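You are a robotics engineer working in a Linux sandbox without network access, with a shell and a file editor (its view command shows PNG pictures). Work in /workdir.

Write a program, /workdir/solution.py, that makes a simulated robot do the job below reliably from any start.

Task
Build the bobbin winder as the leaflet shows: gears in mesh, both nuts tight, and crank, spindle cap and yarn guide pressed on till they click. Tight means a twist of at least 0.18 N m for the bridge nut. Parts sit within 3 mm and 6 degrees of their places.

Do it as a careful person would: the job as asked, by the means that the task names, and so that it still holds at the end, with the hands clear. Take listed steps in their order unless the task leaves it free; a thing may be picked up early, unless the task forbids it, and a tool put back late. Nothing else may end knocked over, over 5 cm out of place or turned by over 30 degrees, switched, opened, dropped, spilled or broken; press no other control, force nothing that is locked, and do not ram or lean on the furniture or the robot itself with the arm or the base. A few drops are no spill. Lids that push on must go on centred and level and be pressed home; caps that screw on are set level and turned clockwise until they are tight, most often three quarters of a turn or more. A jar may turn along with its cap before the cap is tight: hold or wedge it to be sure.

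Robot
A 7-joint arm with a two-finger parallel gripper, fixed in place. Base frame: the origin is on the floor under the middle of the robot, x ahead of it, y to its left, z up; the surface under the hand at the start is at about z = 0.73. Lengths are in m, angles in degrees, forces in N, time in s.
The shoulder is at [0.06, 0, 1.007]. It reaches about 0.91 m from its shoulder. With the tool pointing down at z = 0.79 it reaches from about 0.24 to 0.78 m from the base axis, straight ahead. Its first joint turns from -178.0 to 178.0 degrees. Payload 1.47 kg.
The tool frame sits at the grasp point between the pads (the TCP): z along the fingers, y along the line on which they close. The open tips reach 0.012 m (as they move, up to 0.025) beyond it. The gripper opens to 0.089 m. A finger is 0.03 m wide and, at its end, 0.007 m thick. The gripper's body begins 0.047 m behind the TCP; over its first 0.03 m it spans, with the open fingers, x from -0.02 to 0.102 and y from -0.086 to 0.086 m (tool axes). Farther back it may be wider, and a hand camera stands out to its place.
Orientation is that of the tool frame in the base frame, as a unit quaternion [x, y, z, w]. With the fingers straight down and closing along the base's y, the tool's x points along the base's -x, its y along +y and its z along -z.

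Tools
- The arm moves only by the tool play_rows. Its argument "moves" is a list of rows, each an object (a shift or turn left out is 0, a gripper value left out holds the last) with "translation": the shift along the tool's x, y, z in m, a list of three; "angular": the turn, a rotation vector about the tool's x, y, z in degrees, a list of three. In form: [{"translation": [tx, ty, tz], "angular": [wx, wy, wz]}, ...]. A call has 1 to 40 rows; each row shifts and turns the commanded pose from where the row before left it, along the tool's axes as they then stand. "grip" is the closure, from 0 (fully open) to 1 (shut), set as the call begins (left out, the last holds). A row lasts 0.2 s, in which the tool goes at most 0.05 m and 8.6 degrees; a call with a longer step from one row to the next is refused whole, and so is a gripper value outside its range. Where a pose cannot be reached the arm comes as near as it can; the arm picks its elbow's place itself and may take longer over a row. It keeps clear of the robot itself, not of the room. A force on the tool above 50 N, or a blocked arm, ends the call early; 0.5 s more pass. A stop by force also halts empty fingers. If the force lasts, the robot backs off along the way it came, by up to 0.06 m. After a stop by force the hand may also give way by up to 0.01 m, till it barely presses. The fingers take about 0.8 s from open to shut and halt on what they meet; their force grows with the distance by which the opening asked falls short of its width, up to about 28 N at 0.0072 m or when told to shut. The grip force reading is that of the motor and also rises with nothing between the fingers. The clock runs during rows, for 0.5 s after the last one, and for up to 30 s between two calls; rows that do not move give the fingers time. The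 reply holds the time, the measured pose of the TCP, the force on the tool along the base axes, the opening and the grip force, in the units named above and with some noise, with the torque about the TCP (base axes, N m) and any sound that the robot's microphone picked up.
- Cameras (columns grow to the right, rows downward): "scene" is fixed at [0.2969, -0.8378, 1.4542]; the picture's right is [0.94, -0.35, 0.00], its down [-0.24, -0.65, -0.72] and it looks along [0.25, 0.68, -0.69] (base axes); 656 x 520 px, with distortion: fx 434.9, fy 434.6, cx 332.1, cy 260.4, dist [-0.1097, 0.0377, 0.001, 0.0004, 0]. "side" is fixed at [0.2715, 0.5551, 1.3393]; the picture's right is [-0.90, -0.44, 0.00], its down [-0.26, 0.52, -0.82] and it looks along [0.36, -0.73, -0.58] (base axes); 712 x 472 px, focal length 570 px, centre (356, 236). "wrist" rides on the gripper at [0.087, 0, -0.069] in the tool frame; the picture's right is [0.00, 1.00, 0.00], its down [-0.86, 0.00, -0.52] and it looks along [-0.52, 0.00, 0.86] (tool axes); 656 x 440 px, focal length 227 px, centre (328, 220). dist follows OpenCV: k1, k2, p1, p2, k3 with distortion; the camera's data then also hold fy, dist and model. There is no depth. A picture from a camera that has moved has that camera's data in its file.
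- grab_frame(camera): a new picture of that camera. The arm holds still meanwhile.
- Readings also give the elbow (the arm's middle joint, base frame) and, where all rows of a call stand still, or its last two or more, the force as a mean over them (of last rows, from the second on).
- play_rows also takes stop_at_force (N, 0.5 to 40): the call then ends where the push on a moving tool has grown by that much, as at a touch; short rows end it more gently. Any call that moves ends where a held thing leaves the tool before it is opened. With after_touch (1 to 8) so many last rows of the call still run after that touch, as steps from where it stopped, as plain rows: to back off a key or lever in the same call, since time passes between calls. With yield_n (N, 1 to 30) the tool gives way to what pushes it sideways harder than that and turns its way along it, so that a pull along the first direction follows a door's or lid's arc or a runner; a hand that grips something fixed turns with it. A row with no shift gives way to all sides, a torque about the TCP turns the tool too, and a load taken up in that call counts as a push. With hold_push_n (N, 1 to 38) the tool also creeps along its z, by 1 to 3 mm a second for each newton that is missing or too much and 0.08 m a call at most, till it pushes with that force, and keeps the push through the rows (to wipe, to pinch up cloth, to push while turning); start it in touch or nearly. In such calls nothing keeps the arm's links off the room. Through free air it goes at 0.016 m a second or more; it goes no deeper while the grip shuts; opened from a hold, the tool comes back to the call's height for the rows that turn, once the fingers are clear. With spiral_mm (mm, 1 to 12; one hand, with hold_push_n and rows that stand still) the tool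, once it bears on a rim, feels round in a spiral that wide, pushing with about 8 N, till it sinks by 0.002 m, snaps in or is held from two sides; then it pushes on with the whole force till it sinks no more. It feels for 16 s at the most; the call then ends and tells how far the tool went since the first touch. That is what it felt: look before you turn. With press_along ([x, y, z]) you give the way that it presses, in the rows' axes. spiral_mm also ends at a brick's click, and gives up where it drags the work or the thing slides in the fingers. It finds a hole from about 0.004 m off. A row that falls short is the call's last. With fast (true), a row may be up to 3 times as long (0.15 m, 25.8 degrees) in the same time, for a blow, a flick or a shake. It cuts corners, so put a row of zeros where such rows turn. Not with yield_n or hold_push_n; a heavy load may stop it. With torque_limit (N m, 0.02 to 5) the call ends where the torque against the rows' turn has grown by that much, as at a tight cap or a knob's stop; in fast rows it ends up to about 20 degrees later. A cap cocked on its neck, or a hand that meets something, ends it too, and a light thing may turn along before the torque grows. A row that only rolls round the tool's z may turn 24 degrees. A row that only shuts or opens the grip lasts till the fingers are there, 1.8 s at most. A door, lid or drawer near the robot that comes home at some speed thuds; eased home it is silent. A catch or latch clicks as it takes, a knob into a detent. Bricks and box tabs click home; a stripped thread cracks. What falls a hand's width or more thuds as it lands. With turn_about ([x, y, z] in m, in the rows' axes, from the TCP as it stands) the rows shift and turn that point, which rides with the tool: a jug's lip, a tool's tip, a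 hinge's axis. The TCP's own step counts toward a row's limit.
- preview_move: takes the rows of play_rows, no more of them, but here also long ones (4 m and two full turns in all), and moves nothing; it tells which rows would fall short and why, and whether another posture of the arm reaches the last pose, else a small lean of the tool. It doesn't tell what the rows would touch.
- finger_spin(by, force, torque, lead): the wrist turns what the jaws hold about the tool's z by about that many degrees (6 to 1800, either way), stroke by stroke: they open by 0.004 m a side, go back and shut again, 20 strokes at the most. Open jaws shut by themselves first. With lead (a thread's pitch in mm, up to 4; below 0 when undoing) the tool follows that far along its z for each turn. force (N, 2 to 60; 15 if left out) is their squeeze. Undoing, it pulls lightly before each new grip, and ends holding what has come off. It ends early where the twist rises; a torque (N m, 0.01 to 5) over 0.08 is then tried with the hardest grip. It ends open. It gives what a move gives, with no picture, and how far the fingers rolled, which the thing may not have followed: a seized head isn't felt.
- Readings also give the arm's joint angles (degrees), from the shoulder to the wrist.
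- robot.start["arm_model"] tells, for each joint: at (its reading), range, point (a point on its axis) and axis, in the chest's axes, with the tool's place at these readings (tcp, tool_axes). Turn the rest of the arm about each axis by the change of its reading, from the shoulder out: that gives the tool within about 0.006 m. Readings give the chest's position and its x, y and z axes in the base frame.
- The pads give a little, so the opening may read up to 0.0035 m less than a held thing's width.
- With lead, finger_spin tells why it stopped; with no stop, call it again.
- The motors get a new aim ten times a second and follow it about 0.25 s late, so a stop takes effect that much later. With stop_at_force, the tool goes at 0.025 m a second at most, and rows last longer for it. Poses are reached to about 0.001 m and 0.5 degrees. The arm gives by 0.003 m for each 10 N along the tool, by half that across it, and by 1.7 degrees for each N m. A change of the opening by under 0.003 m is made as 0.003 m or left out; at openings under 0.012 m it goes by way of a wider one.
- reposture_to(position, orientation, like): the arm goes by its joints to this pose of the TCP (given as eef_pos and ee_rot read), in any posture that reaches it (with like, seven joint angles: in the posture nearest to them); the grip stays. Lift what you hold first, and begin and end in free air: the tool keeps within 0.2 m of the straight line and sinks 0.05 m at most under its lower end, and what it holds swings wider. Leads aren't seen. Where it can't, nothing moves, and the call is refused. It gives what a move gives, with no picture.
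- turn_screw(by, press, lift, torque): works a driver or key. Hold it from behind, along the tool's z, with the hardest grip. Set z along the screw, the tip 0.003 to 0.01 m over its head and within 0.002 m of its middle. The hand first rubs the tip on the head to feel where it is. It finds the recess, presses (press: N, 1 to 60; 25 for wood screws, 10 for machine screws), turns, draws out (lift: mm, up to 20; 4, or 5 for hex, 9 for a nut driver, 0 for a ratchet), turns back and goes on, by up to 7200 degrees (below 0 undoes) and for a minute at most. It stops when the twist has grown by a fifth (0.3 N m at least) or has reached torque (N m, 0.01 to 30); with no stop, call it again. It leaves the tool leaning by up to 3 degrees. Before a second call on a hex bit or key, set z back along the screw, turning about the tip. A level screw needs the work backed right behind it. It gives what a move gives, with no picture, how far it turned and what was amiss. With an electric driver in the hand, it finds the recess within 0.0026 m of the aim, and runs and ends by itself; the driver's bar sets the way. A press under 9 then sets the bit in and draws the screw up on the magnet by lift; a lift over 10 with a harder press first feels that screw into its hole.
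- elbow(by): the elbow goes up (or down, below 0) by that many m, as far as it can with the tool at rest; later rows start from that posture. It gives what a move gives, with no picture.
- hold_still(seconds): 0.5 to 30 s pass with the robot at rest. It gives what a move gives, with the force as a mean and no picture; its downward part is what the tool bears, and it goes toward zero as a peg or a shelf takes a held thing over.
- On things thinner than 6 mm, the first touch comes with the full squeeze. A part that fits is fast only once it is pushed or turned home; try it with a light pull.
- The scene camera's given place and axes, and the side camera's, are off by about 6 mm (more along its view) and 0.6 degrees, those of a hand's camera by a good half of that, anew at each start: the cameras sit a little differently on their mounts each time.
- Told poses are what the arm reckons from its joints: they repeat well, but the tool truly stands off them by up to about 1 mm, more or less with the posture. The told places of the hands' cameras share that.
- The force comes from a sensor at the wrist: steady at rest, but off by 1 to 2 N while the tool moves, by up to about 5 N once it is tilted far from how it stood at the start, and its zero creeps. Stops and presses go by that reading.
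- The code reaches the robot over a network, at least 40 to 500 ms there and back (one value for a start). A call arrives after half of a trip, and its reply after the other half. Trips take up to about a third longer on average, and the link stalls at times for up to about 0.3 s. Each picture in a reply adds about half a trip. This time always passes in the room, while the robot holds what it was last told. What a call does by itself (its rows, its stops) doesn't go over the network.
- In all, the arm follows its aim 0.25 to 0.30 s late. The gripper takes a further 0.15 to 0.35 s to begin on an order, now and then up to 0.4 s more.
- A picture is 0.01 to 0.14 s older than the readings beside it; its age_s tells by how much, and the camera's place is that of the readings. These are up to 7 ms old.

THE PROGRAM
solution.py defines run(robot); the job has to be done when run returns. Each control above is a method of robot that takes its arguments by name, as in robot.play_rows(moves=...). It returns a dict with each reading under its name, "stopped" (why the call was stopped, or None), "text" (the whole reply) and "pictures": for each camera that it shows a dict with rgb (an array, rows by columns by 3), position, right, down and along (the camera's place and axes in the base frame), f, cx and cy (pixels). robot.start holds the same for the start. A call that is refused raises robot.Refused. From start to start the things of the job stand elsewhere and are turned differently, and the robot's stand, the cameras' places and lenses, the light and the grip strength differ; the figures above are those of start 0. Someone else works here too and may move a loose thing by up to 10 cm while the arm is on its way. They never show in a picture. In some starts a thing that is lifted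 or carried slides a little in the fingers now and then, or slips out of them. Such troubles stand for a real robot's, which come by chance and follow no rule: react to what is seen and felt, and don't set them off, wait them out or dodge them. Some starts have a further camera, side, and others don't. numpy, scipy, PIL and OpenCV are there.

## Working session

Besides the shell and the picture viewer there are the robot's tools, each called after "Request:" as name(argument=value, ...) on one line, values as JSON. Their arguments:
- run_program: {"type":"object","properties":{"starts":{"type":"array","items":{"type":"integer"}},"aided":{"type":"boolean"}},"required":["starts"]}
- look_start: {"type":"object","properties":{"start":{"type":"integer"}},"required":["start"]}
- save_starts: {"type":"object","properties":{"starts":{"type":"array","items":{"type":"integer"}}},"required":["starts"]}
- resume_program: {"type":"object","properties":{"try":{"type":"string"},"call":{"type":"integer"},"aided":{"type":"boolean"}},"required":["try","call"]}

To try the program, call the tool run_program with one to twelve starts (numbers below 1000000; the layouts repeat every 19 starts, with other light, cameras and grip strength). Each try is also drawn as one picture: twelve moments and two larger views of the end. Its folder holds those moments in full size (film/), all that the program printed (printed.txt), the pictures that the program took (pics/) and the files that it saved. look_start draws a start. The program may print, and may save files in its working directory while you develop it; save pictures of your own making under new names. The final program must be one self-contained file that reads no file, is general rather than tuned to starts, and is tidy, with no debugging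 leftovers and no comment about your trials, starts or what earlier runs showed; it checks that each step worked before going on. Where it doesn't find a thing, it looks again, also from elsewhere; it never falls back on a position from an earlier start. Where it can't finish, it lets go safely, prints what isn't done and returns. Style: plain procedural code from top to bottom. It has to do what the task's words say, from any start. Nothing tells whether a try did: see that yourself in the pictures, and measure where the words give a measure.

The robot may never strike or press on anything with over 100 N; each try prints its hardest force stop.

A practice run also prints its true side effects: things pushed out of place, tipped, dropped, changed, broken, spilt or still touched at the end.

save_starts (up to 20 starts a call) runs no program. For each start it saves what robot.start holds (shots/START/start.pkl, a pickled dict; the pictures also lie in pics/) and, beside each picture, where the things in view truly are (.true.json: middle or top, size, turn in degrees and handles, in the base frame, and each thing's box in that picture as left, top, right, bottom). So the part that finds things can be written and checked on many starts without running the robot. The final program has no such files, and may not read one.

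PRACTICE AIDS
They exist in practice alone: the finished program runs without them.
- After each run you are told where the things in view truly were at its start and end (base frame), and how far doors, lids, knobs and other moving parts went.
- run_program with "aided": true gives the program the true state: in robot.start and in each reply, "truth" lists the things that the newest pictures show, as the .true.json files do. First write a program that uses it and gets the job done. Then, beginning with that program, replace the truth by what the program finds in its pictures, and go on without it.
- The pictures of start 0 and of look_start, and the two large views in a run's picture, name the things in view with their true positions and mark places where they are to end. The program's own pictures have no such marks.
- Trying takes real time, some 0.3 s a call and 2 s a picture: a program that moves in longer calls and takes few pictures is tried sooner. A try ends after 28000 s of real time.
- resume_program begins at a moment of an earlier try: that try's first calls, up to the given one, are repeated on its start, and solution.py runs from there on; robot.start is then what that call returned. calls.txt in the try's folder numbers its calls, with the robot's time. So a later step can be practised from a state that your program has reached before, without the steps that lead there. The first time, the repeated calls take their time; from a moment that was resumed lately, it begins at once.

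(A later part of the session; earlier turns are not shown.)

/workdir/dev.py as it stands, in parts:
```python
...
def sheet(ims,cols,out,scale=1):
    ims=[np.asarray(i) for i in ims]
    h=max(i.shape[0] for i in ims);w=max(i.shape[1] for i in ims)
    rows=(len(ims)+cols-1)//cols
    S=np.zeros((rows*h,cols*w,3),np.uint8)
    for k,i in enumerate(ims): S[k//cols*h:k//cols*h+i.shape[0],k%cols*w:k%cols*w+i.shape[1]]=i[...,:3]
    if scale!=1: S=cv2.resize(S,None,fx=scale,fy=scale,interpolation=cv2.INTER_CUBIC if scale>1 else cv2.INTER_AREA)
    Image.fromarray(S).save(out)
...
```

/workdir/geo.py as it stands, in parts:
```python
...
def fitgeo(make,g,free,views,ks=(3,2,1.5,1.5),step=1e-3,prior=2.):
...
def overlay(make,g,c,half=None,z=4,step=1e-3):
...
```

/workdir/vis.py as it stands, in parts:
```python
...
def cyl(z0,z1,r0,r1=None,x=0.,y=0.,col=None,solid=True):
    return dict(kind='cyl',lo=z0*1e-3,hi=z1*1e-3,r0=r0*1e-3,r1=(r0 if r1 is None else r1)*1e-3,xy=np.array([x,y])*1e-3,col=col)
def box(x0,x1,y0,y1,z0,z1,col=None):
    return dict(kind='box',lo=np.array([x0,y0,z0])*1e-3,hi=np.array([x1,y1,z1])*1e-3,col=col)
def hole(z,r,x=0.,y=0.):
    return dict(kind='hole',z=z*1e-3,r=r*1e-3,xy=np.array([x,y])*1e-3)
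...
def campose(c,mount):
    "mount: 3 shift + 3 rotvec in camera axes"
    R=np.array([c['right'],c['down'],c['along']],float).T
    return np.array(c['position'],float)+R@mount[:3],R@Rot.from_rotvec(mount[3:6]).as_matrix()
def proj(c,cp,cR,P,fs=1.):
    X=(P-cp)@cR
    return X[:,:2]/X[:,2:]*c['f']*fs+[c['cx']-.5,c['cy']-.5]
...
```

View /workdir/v/a.png

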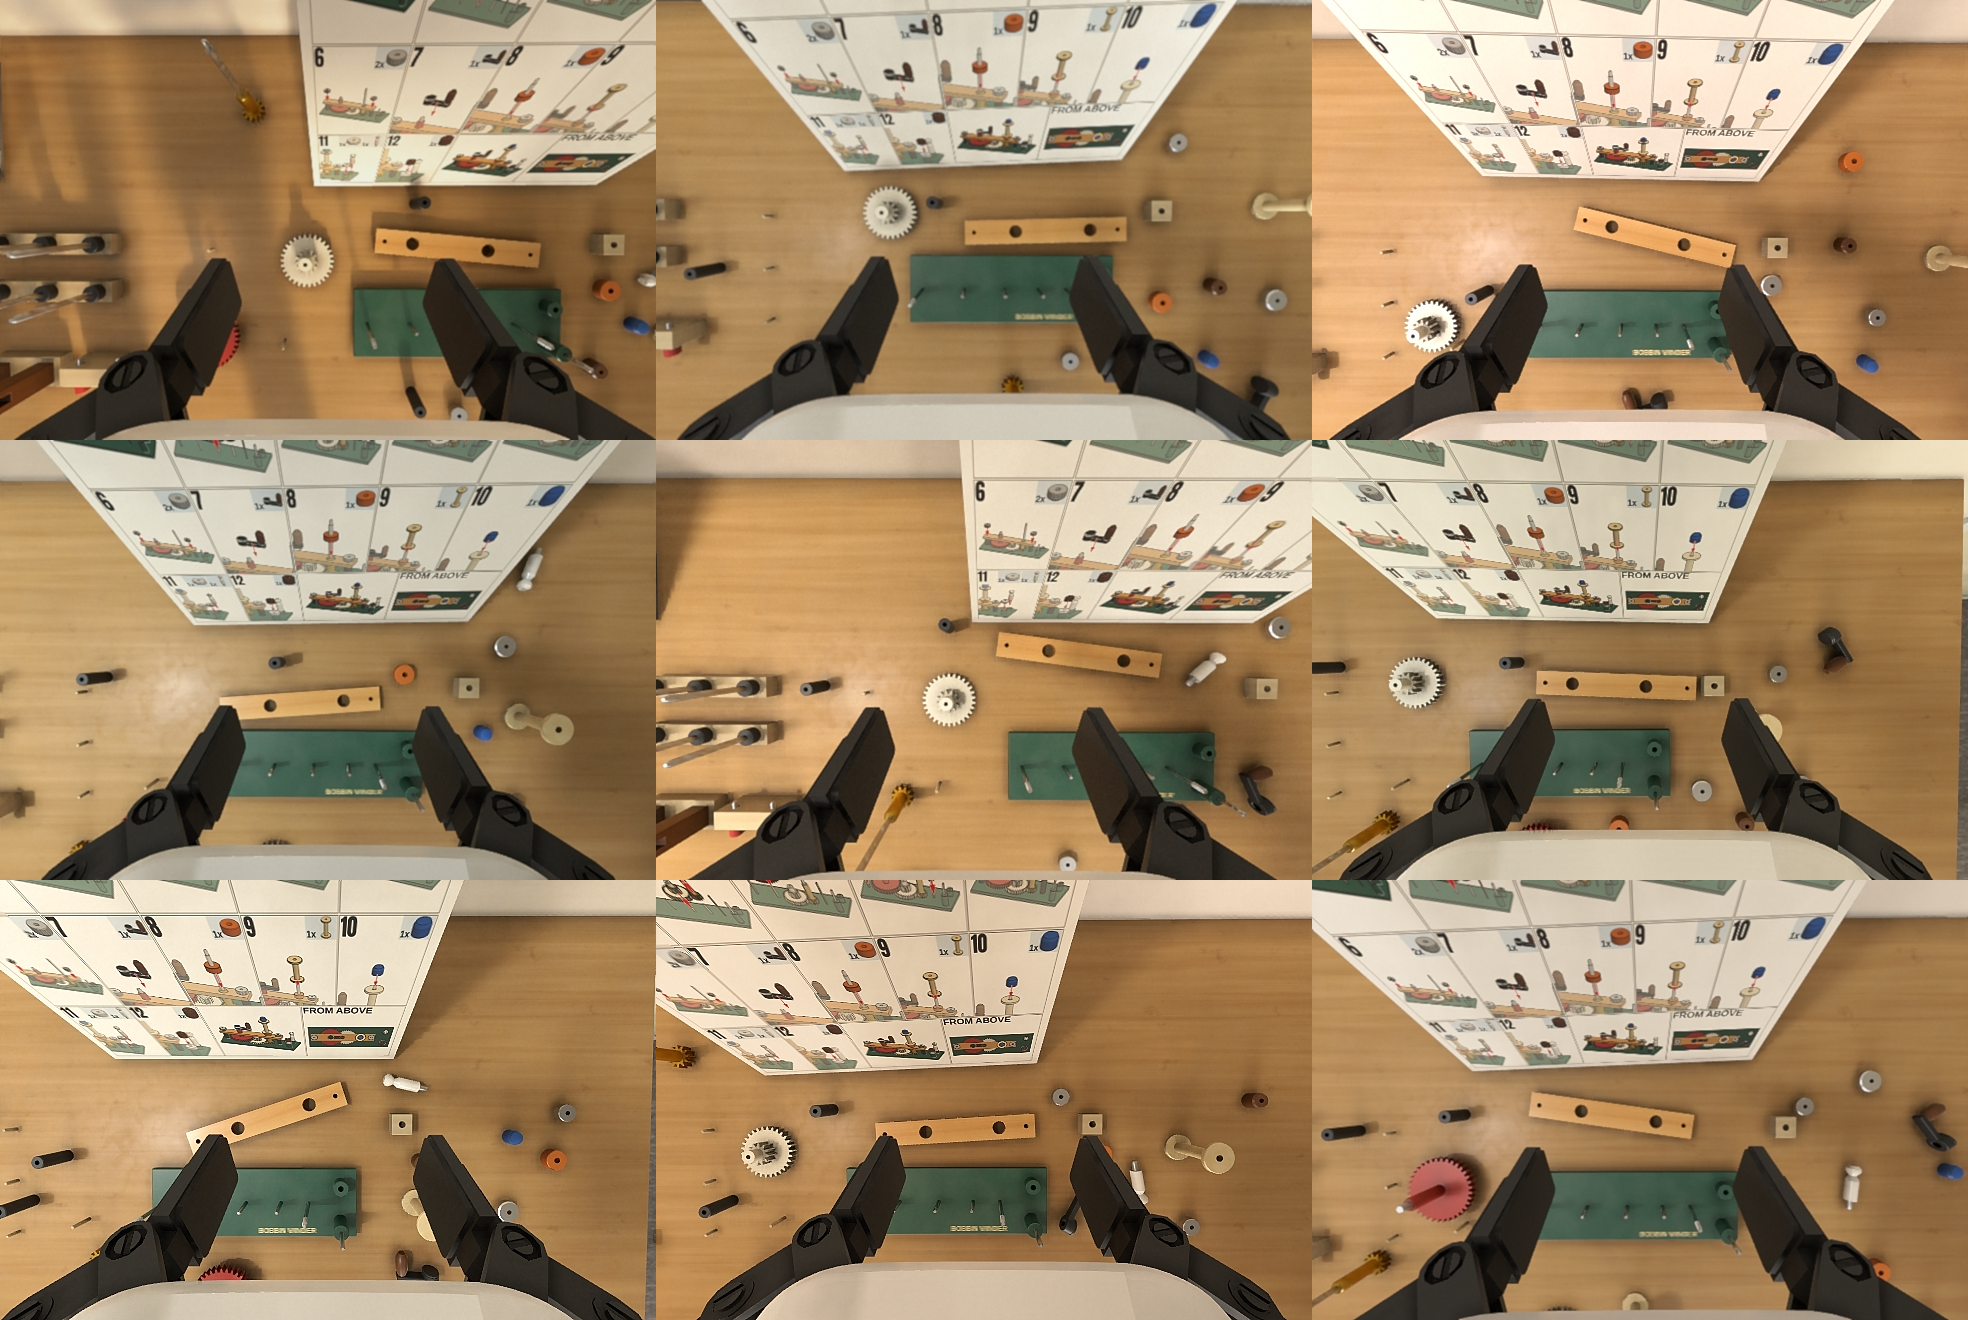

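```bash
cd /workdir && cat > t.py <<'E'
from geo import *
L=pickle.load(open('runs/012_start14/log.pkl','rb'))
def crop(c,P,h,z):
    cp,cR=campose(c,np.zeros(6));u,v=proj(c,cp,cR,np.array([P]))[0].astype(int)
    I=np.pad(c['rgb'],((h,h),(h,h),(0,0)))[v:v+2*h,u:u+2*h]
    return cv2.resize((255*(I/255.)**.6).astype(np.uint8),(z,z),interpolation=cv2.INTER_CUBIC)
ims=[]
for c in L:
    if c['tag']=='crank':
        t=[t for t in c['truth'] if t['name']=='crank'][0];ims.append(crop(c,t['centre'],70,360));print(t)
for f,n in (('013','spindle cap'),('014','tension disc'),('007','spacer')):
    for c in pickle.load(open(f'runs/{f}_start14/log.pkl','rb')):
        if n in c['tag']: print(f,c['tag'])
L=pickle.load(open('runs/016_start24/log.pkl','rb'))
for n in ('spindle cap','tension disc','spacer','tension weight'):
    t=[t for t in L[0]['all'] if t['name']==n][0]
    c=min(L,key=lambda c:np.linalg.norm(np.array(c['position'])+.22*np.array(c['along'])-t['centre']));ims.append(crop(c,t['centre'],25,360))
sheet(ims,4,'v/a.png')
E
python t.py
```

```text
{'name': 'crank', 'centre': [0.41, -0.213, 0.741], 'size': [0.064, 0.024, 0.04], 'yaw': 0.0, 'tilt': 90, 'foot_top_z': [0.726, 0.755]}
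{'name': 'crank', 'centre': [0.41, -0.213, 0.741], 'size': [0.064, 0.024, 0.04], 'yaw': 0.0, 'tilt': 90, 'foot_top_z': [0.726, 0.755]}
{'name': 'crank', 'centre': [0.41, -0.213, 0.741], 'size': [0.064, 0.024, 0.04], 'yaw': 0.0, 'tilt': 90, 'foot_top_z': [0.726, 0.755]}
{'name': 'crank', 'centre': [0.41, -0.213, 0.741], 'size': [0.064, 0.024, 0.04], 'yaw': 0.0, 'tilt': 90, 'foot_top_z': [0.726, 0.755]}
{'name': 'crank', 'centre': [0.409, -0.205, 0.75], 'size': [0.064, 0.024, 0.04], 'yaw': -4.0, 'tilt': 0, 'foot_top_z': [0.73, 0.77]}
{'name': 'crank', 'centre': [0.409, -0.205, 0.75], 'size': [0.064, 0.024, 0.04], 'yaw': -4.0, 'tilt': 0, 'foot_top_z': [0.73, 0.77]}
{'name': 'crank', 'centre': [0.409, -0.205, 0.75], 'size': [0.064, 0.024, 0.04], 'yaw': -4.0, 'tilt': 0, 'foot_top_z': [0.73, 0.77]}
{'name': 'crank', 'centre': [0.409, -0.205, 0.75], 'size': [0.064, 0.024, 0.04], 'yaw': -4.0, 'tilt': 0, 'foot_top_z': [0.73, 0.77]}
013 chk spindle cap
013 chk spindle cap
013 chk spindle cap
013 chk spindle cap
014 tension disc
014 tension disc
014 chk tension disc
014 chk tension disc
014 chk tension disc
007 chk spacer
007 chk spacer
007 chk spacer
007 chk spacer
```

View /workdir/v/a.png

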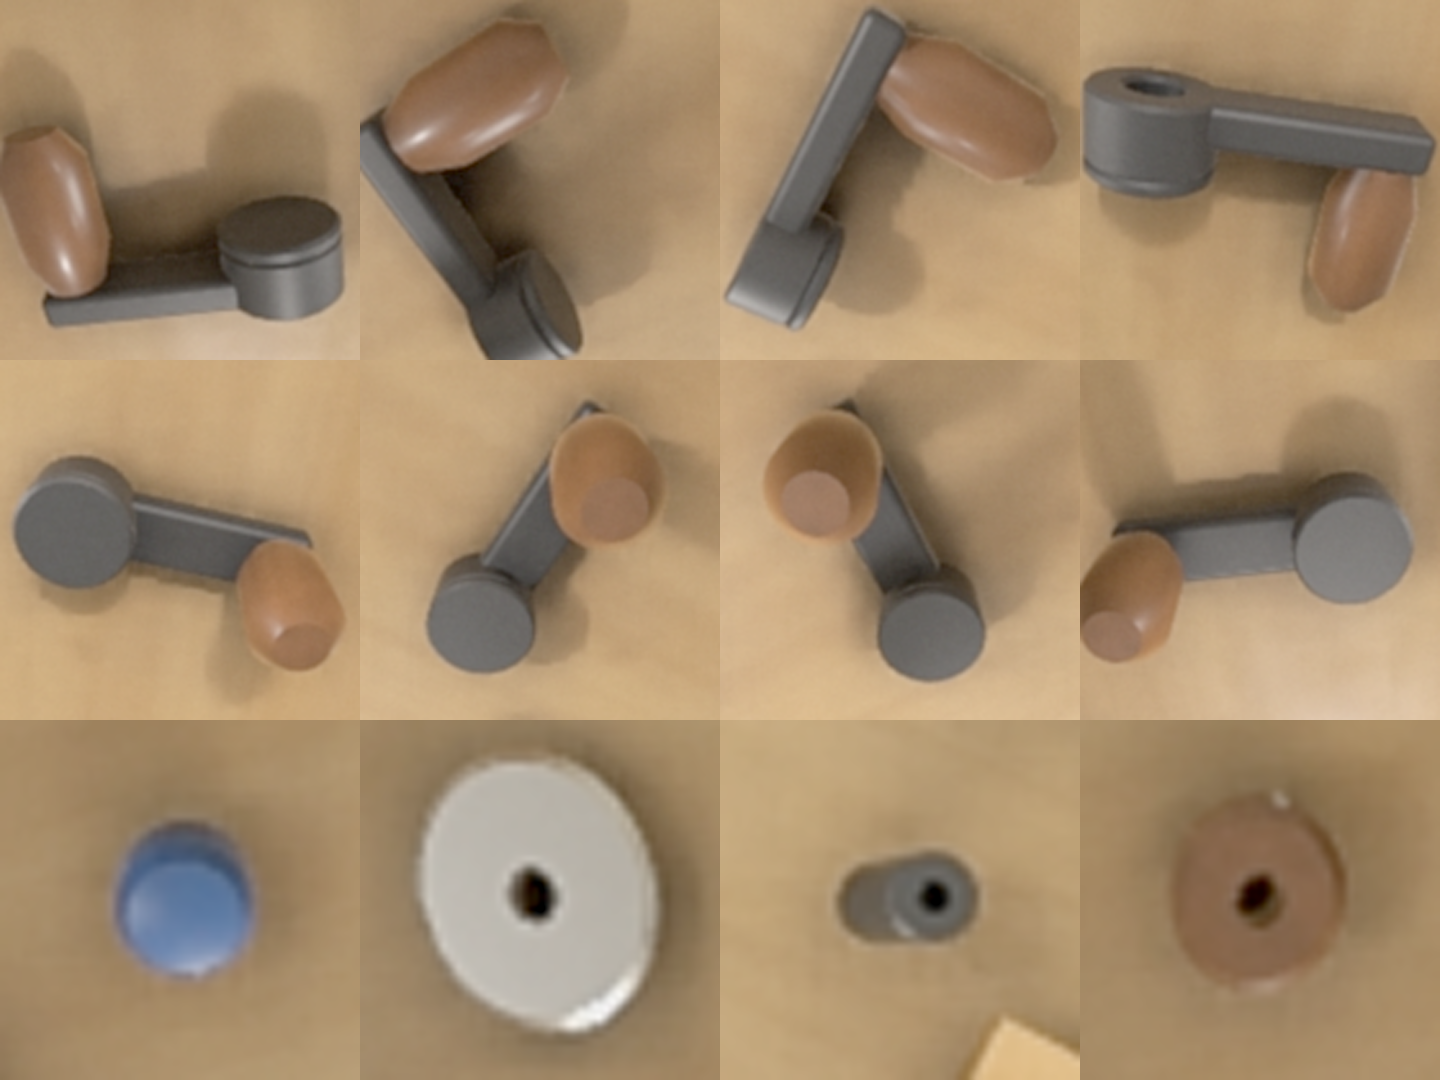

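```bash
cd /workdir && cat > t.py <<'E'
from geo import *
from g_base import base
L=pickle.load(open('runs/012_start14/log.pkl','rb'))
V=[c for c in L if c['tag']=='crank']
def ck(g): return [cyl(0,16,12),box(10,g['ax'],-g['ay'],g['ay'],g['a0'],g['a1']),cyl(g['k0'],g['k1'],g['r0'],g['r1'],x=g['kx']),cyl(g['k1'],g['k2'],g['r1'],g['r2'],x=g['kx']),cyl(g['k2'],40,g['r2'],g['r3'],x=g['kx']),hole(0,5.2)]
g=dict(X=389,Y=-203.6,Z=730,yaw=-4,ax=51,ay=7,a0=0,a1=7,k0=7,k1=18,k2=33,r0=6,r1=9.5,r2=9,r3=5,kx=42.5)
g=fitgeo(ck,g,['X','Y','yaw','mx','my','mz'],V[4:],ks=(10,6,4,3,2),prior=4)
g=fitgeo(ck,g,['X','Y','yaw','mx','my','mz','rx','ry','kx','ay','r3','r2','r1'],V[4:],ks=(3,2,2))
ims=[overlay(ck,g,c,75,z=3) for c in V[4:]]
h=dict(g);h.update(X=390,Y=-193,Z=742,yaw=0,roll=90,pitch=3)
h=fitgeo(ck,h,['X','Y','yaw','Z','pitch','roll'],V[:4],ks=(10,6,4,3,2),prior=4)
h=fitgeo(ck,h,['X','Y','yaw','Z','pitch','roll','ax','ay','a0','a1','k0','k1','k2','r0','r1','r2','r3','kx'],V[:4],ks=(5,3,2,2),prior=4)
ims+=[overlay(ck,h,c,75,z=3) for c in V[:4]]
sheet(ims,4,'v/a.png')
E
python t.py
```

```text
mad 0.434 1791 X=389.34 Y=-203.35 yaw=-3.09 mx=2.11 my=-5.78 mz=3.95
mad 0.34 1782 X=388.44 Y=-203.32 yaw=-3.38 mx=2.67 my=-7.22 mz=0.83 rx=-0.73 ry=-0.19 kx=44.25 ay=6.73 r3=5.33 r2=9.31 r1=9.54
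mad 0.396 1857 X=389.28 Y=-191.32 yaw=-0.44 Z=742.22 pitch=4.39 roll=89.66
mad 0.29 1869 X=389.17 Y=-191.37 yaw=-0.52 Z=742.20 pitch=4.32 roll=89.45 ax=51.27 ay=6.43 a0=-0.43 a1=7.14 k0=7.32 k1=17.35 k2=34.19 r0=6.39 r1=9.28 r2=9.26 r3=5.52 kx=44.39
```

View /workdir/v/a.png

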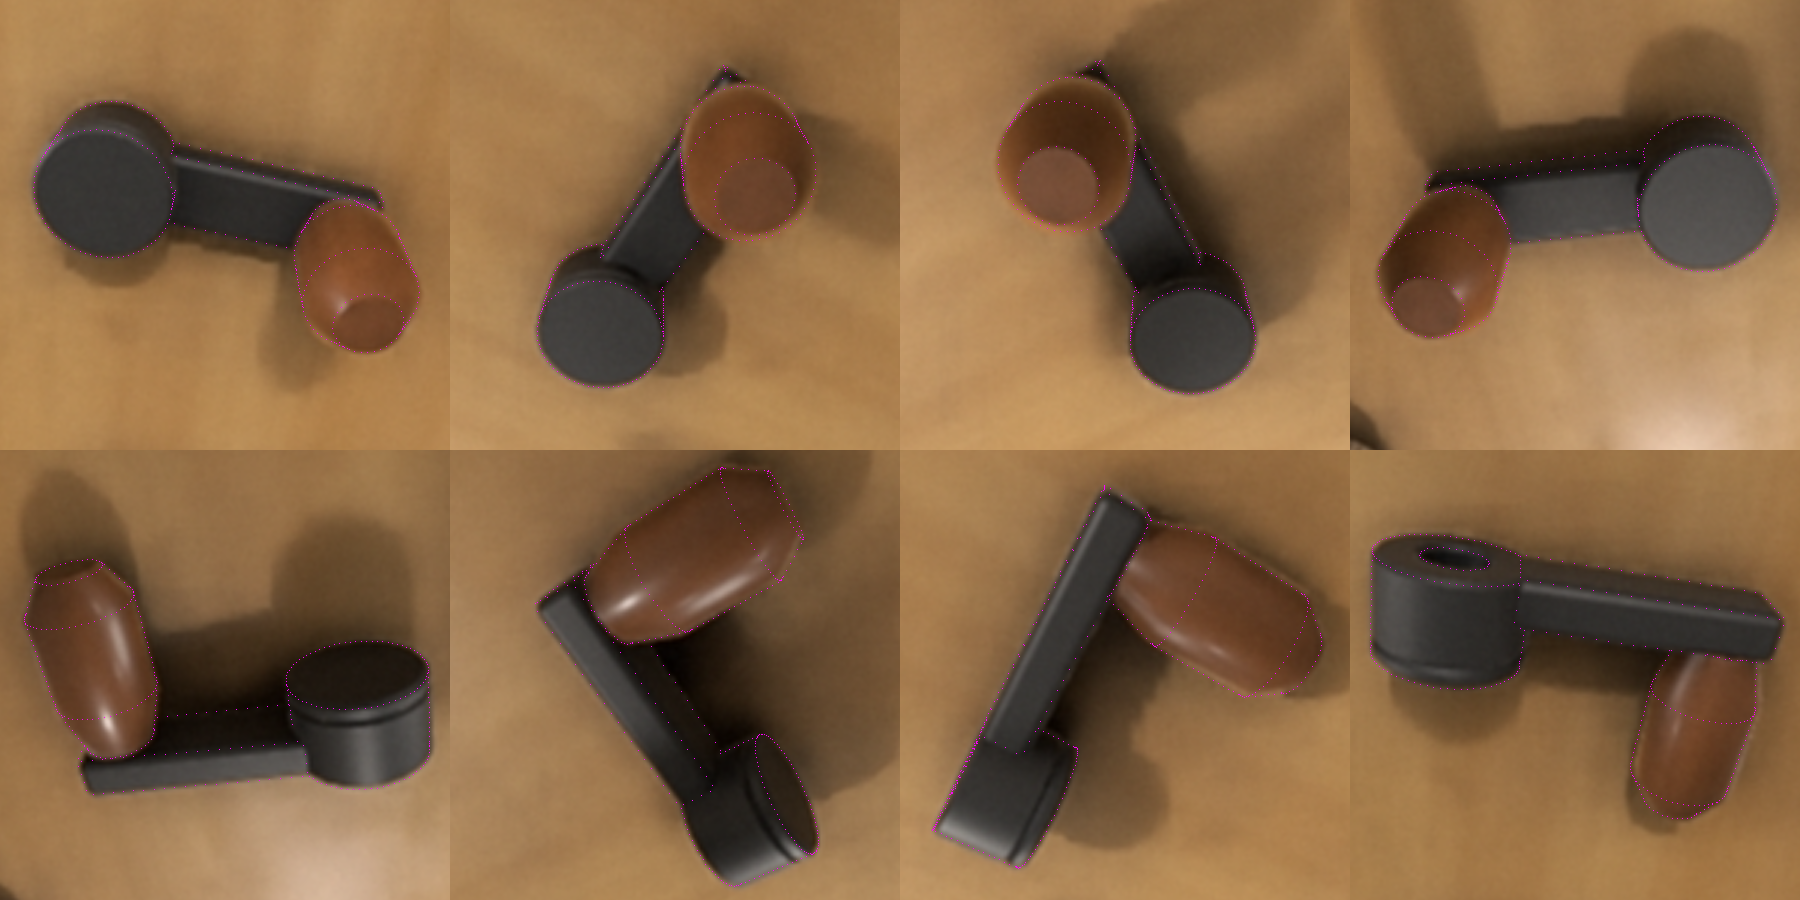

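```bash
cd /workdir
mkdir -p src; grep -h -m3 "commanded" runs/0*/printed.txt | head -5; cat runs/013_start14/printed.txt | tail -40 | cut -c1-330; head -5 runs/013_start14/calls.txt | cut -c1-300; ls runs/016_start19
```

```text
go [0.45  0.    0.745] err [ 0.2 -0.5  9.5] [ 0.   -0.11 -0.11] stopped in row 10: the force on the tool changed by as much as was asked; the commanded pose now lies on the row's line, as far along as the tool got [0.0, 0.1, 0.7] [  0.  11.  -0. 146.   0.  23.  -0.]
touch t 31.5 p [0.4502, -0.0005, 0.7545] F [0.0, 0.1, 0.7] T [-0.01, -0.03, 0.0] o 0.0 g 22.2 stop stopped in row 10: the force on the tool changed by as much as was asked; the commanded pose now lies on the row's line, as far along as the tool got {'stopped in row 10': "the force on the tool changed by as much as was asked; the commanded pose now lies on the row's line, as far along as the tool got"}
stopped in row 10: the force on the tool changed by as much as was asked; the commanded pose now lies on the row's line, as far along as the tool got
(2, 0) t 34.4 p [0.5653, 0.2227, 0.8196] rise 38.6 F [0.2, -0.2, -0.7] T [0.02, 0.03, 0.0] o 0.0179 g 28.0 | stopped in row 5: the force on the tool changed by as much as was asked; the commanded pose now lies on the row's line, as far along as the tool got
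(3, 0) t 38.6 p [0.5661, 0.2222, 0.821] rise 40.0 F [0.1, -0.2, 0.0] T [0.03, -0.01, 0.0] o 0.0179 g 27.5 | stopped in row 5: the force on the tool changed by as much as was asked; the commanded pose now lies on the row's line, as far along as the tool got
   truth [('crank', [0.563, 0.262, 0.827], -90.0, 0, [0.807, 0.847])]
press 8 t 672.6 p [0.5633, 0.2823, 0.8348] rise 77.5 F [-1.7, -2.2, 7.2] T [0.05, 0.19, -0.01] o 0.0239 g 27.8 | 
press 15 t 674.6 p [0.5634, 0.2825, 0.8347] rise 77.4 F [-5.1, -4.0, 15.3] T [0.0, 0.32, -0.01] o 0.0239 g 27.7 | 
press 25 t 676.6 p [0.5639, 0.2835, 0.8314] rise 74.1 F [-7.8, -4.9, 22.1] T [0.04, 0.38, -0.02] o 0.0239 g 28.0 | 
   truth [('large gear', [0.563, 0.283, 0.779], 91.0, 1, [0.739, 0.818]), ('crank', [0.564, 0.263, 0.827], -90.0, 1, [0.807, 0.848])]
go [0.5647 0.284  0.95  ] err [ -2.   -1.5 -15.2] [-0.24  0.57  0.  ] None [0.6, -0.5, -0.8] [ 28.  22.   1.  93.  -0.  65. 120.]
   truth [('crank', [0.563, 0.262, 0.827], -90.0, 0, [0.807, 0.847])]
touch t 690.0 p [0.5637, 0.2824, 0.8476] rise 93.1 F [0.6, -0.5, -0.2] T [0.11, 0.08, -0.02] o 0.0 g 22.3 | stopped in row 7: the force on the tool changed by as much as was asked
press 10 t 692.0 p [0.5654, 0.2834, 0.8474] rise 92.9 F [-1.5, -2.2, 10.5] T [0.08, 0.13, -0.02] o 0.0 g 22.1 | 
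press 20 t 694.2 p [0.5662, 0.2837, 0.8472] rise 92.7 F [-6.1, -3.7, 19.8] T [-0.03, 0.23, -0.02] o 0.0 g 22.1 | 
press 35 t 696.2 p [0.5661, 0.2837, 0.8457] rise 91.2 F [-12.1, -7.0, 34.1] T [-0.23, 0.37, -0.01] o 0.0 g 21.9 | heard: snap
go [0.5661 0.2837 0.97  ] err [ -1.5  -1.6 -23.1] [-0.08  0.4  -0.16] None [0.3, -0.5, -1.4] [ 29.  22.   0.  92.  -0.  66. 120.]
   truth [('crank', [0.563, 0.262, 0.826], -89.0, 0, [0.806, 0.846])]
closed az 0 t 710.4 p [0.5953, -0.0646, 0.7569] rise 0.2 F [0.4, -0.6, -0.6] T [0.11, 0.07, -0.02] o 0.03 g 27.5 | 
  fine [0.4 0.2 0.3] [0.11 0.   0.  ]
   truth [('drive collar', [0.564, 0.17, 0.891], -32.0, 0, [0.885, 0.897])]
probe t 720.6 p [0.5631, 0.1697, 0.8968] rise 140.1 F [0.2, -0.3, -0.8] T [0.07, 0.06, -0.02] o 0.03 g 27.6 | stopped in row 6: the force on the tool changed by as much as was asked
   truth [('drive collar', [0.564, 0.17, 0.876], -32.0, 0, [0.87, 0.882])]
   truth [('drive collar', [0.563, 0.17, 0.798], -19.0, 0, [0.792, 0.804])]
closed az 0 t 735.9 p [0.7395, -0.0791, 0.8018] rise 0.0 F [0.5, -0.7, -0.7] T [0.14, 0.09, -0.02] o 0.0395 g 27.7 | 
  fine [0.1 0.3 0.2] [ 0.   -0.11  0.  ]
   truth [('wooden bobbin', [0.564, 0.17, 0.918], 134.0, 0, [0.885, 0.951])]
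probe t 748.8 p [0.5638, 0.1701, 0.876] rise 74.2 F [0.4, -1.0, -0.2] T [0.16, 0.1, -0.02] o 0.0395 g 28.1 | stopped in row 23: the force on the tool changed by as much as was asked
   truth [('drive collar', [0.564, 0.17, 0.798], -19.0, 1, [0.792, 0.804]), ('wooden bobbin', [0.564, 0.17, 0.837], 134.0, 1, [0.804, 0.871])]
closed az 0 t 764.4 p [0.4348, 0.0619, 0.7581] rise -0.1 F [0.6, -0.7, -0.8] T [0.13, 0.1, -0.01] o 0.022 g 27.8 | 
  fine [-0.6  0.1  0.1] [-0.11  0.11  0.  ]
   truth [('spindle cap', [0.564, 0.169, 0.894], -161.0, 0, [0.885, 0.903])]
probe t 773.8 p [0.5629, 0.1698, 0.9006] rise 142.4 F [0.3, -0.7, 0.1] T [0.11, 0.11, -0.01] o 0.022 g 28.2 | stopped in row 10: the force on the tool changed by as much as was asked
   truth [('spindle cap', [0.565, 0.17, 0.881], -161.0, 0, [0.872, 0.89])]
press 8 t 776.2 p [0.5637, 0.1704, 0.9002] rise 142.0 F [-1.1, -0.9, 8.2] T [0.09, 0.15, -0.01] o 0.022 g 28.1 | 
press 15 t 778.2 p [0.5647, 0.1707, 0.9002] rise 142.0 F [-1.5, -1.1, 13.4] T [0.07, 0.13, -0.01] o 0.022 g 27.7 | 
press 25 t 780.2 p [0.5657, 0.1706, 0.8965] rise 138.3 F [-5.3, -2.8, 22.4] T [0.05, 0.16, -0.02] o 0.022 g 28.1 | heard: snap
   truth [('spindle cap', [0.567, 0.171, 0.88], -161.0, 2, [0.871, 0.89])]
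go [0.5652 0.1704 0.95  ] err [ -2.2  -1.2 -16.5] [0.23 1.15 0.  ] None [0.4, -0.5, -1.1] [ 18.  13.   0. 106.   0.  61.  18.]
touch t 792.9 p [0.5633, 0.1697, 0.9136] rise 159.1 F [0.6, -0.5, -0.1] T [0.11, 0.08, -0.01] o 0.0 g 22.6 | stopped in row 7: the force on the tool changed by as much as was asked
press 10 t 794.9 p [0.5647, 0.1702, 0.9135] rise 159.0 F [-0.5, -0.9, 10.6] T [0.07, 0.14, -0.01] o 0.0 g 22.5 | 
press 20 t 796.9 p [0.5662, 0.1706, 0.9137] rise 159.2 F [-1.9, -1.6, 19.7] T [0.08, 0.15, -0.01] o 0.0 g 21.8 | 
press 35 t 798.9 p [0.5675, 0.1713, 0.9136] rise 159.1 F [-8.0, -3.5, 34.7] T [0.03, 0.32, -0.01] o 0.0 g 22.1 | 
go [0.5675 0.1713 0.97  ] err [ -4.5  -0.5 -25.5] [-0.34  0.8   0.  ] None [0.6, -0.8, -0.8] [ 18.  12.   1. 105.   0.  62.  18.]
   truth [('spindle cap', [0.563, 0.17, 0.88], -161.0, 0, [0.871, 0.889])]
1 1.3 s play_rows
2 3.4 s play_rows
3 7.9 s reposture_to
4 9.9 s play_rows
5 11.9 s play_rows
calls.txt
film
film.png
log.pkl
pics
printed.txt
solution.py
```

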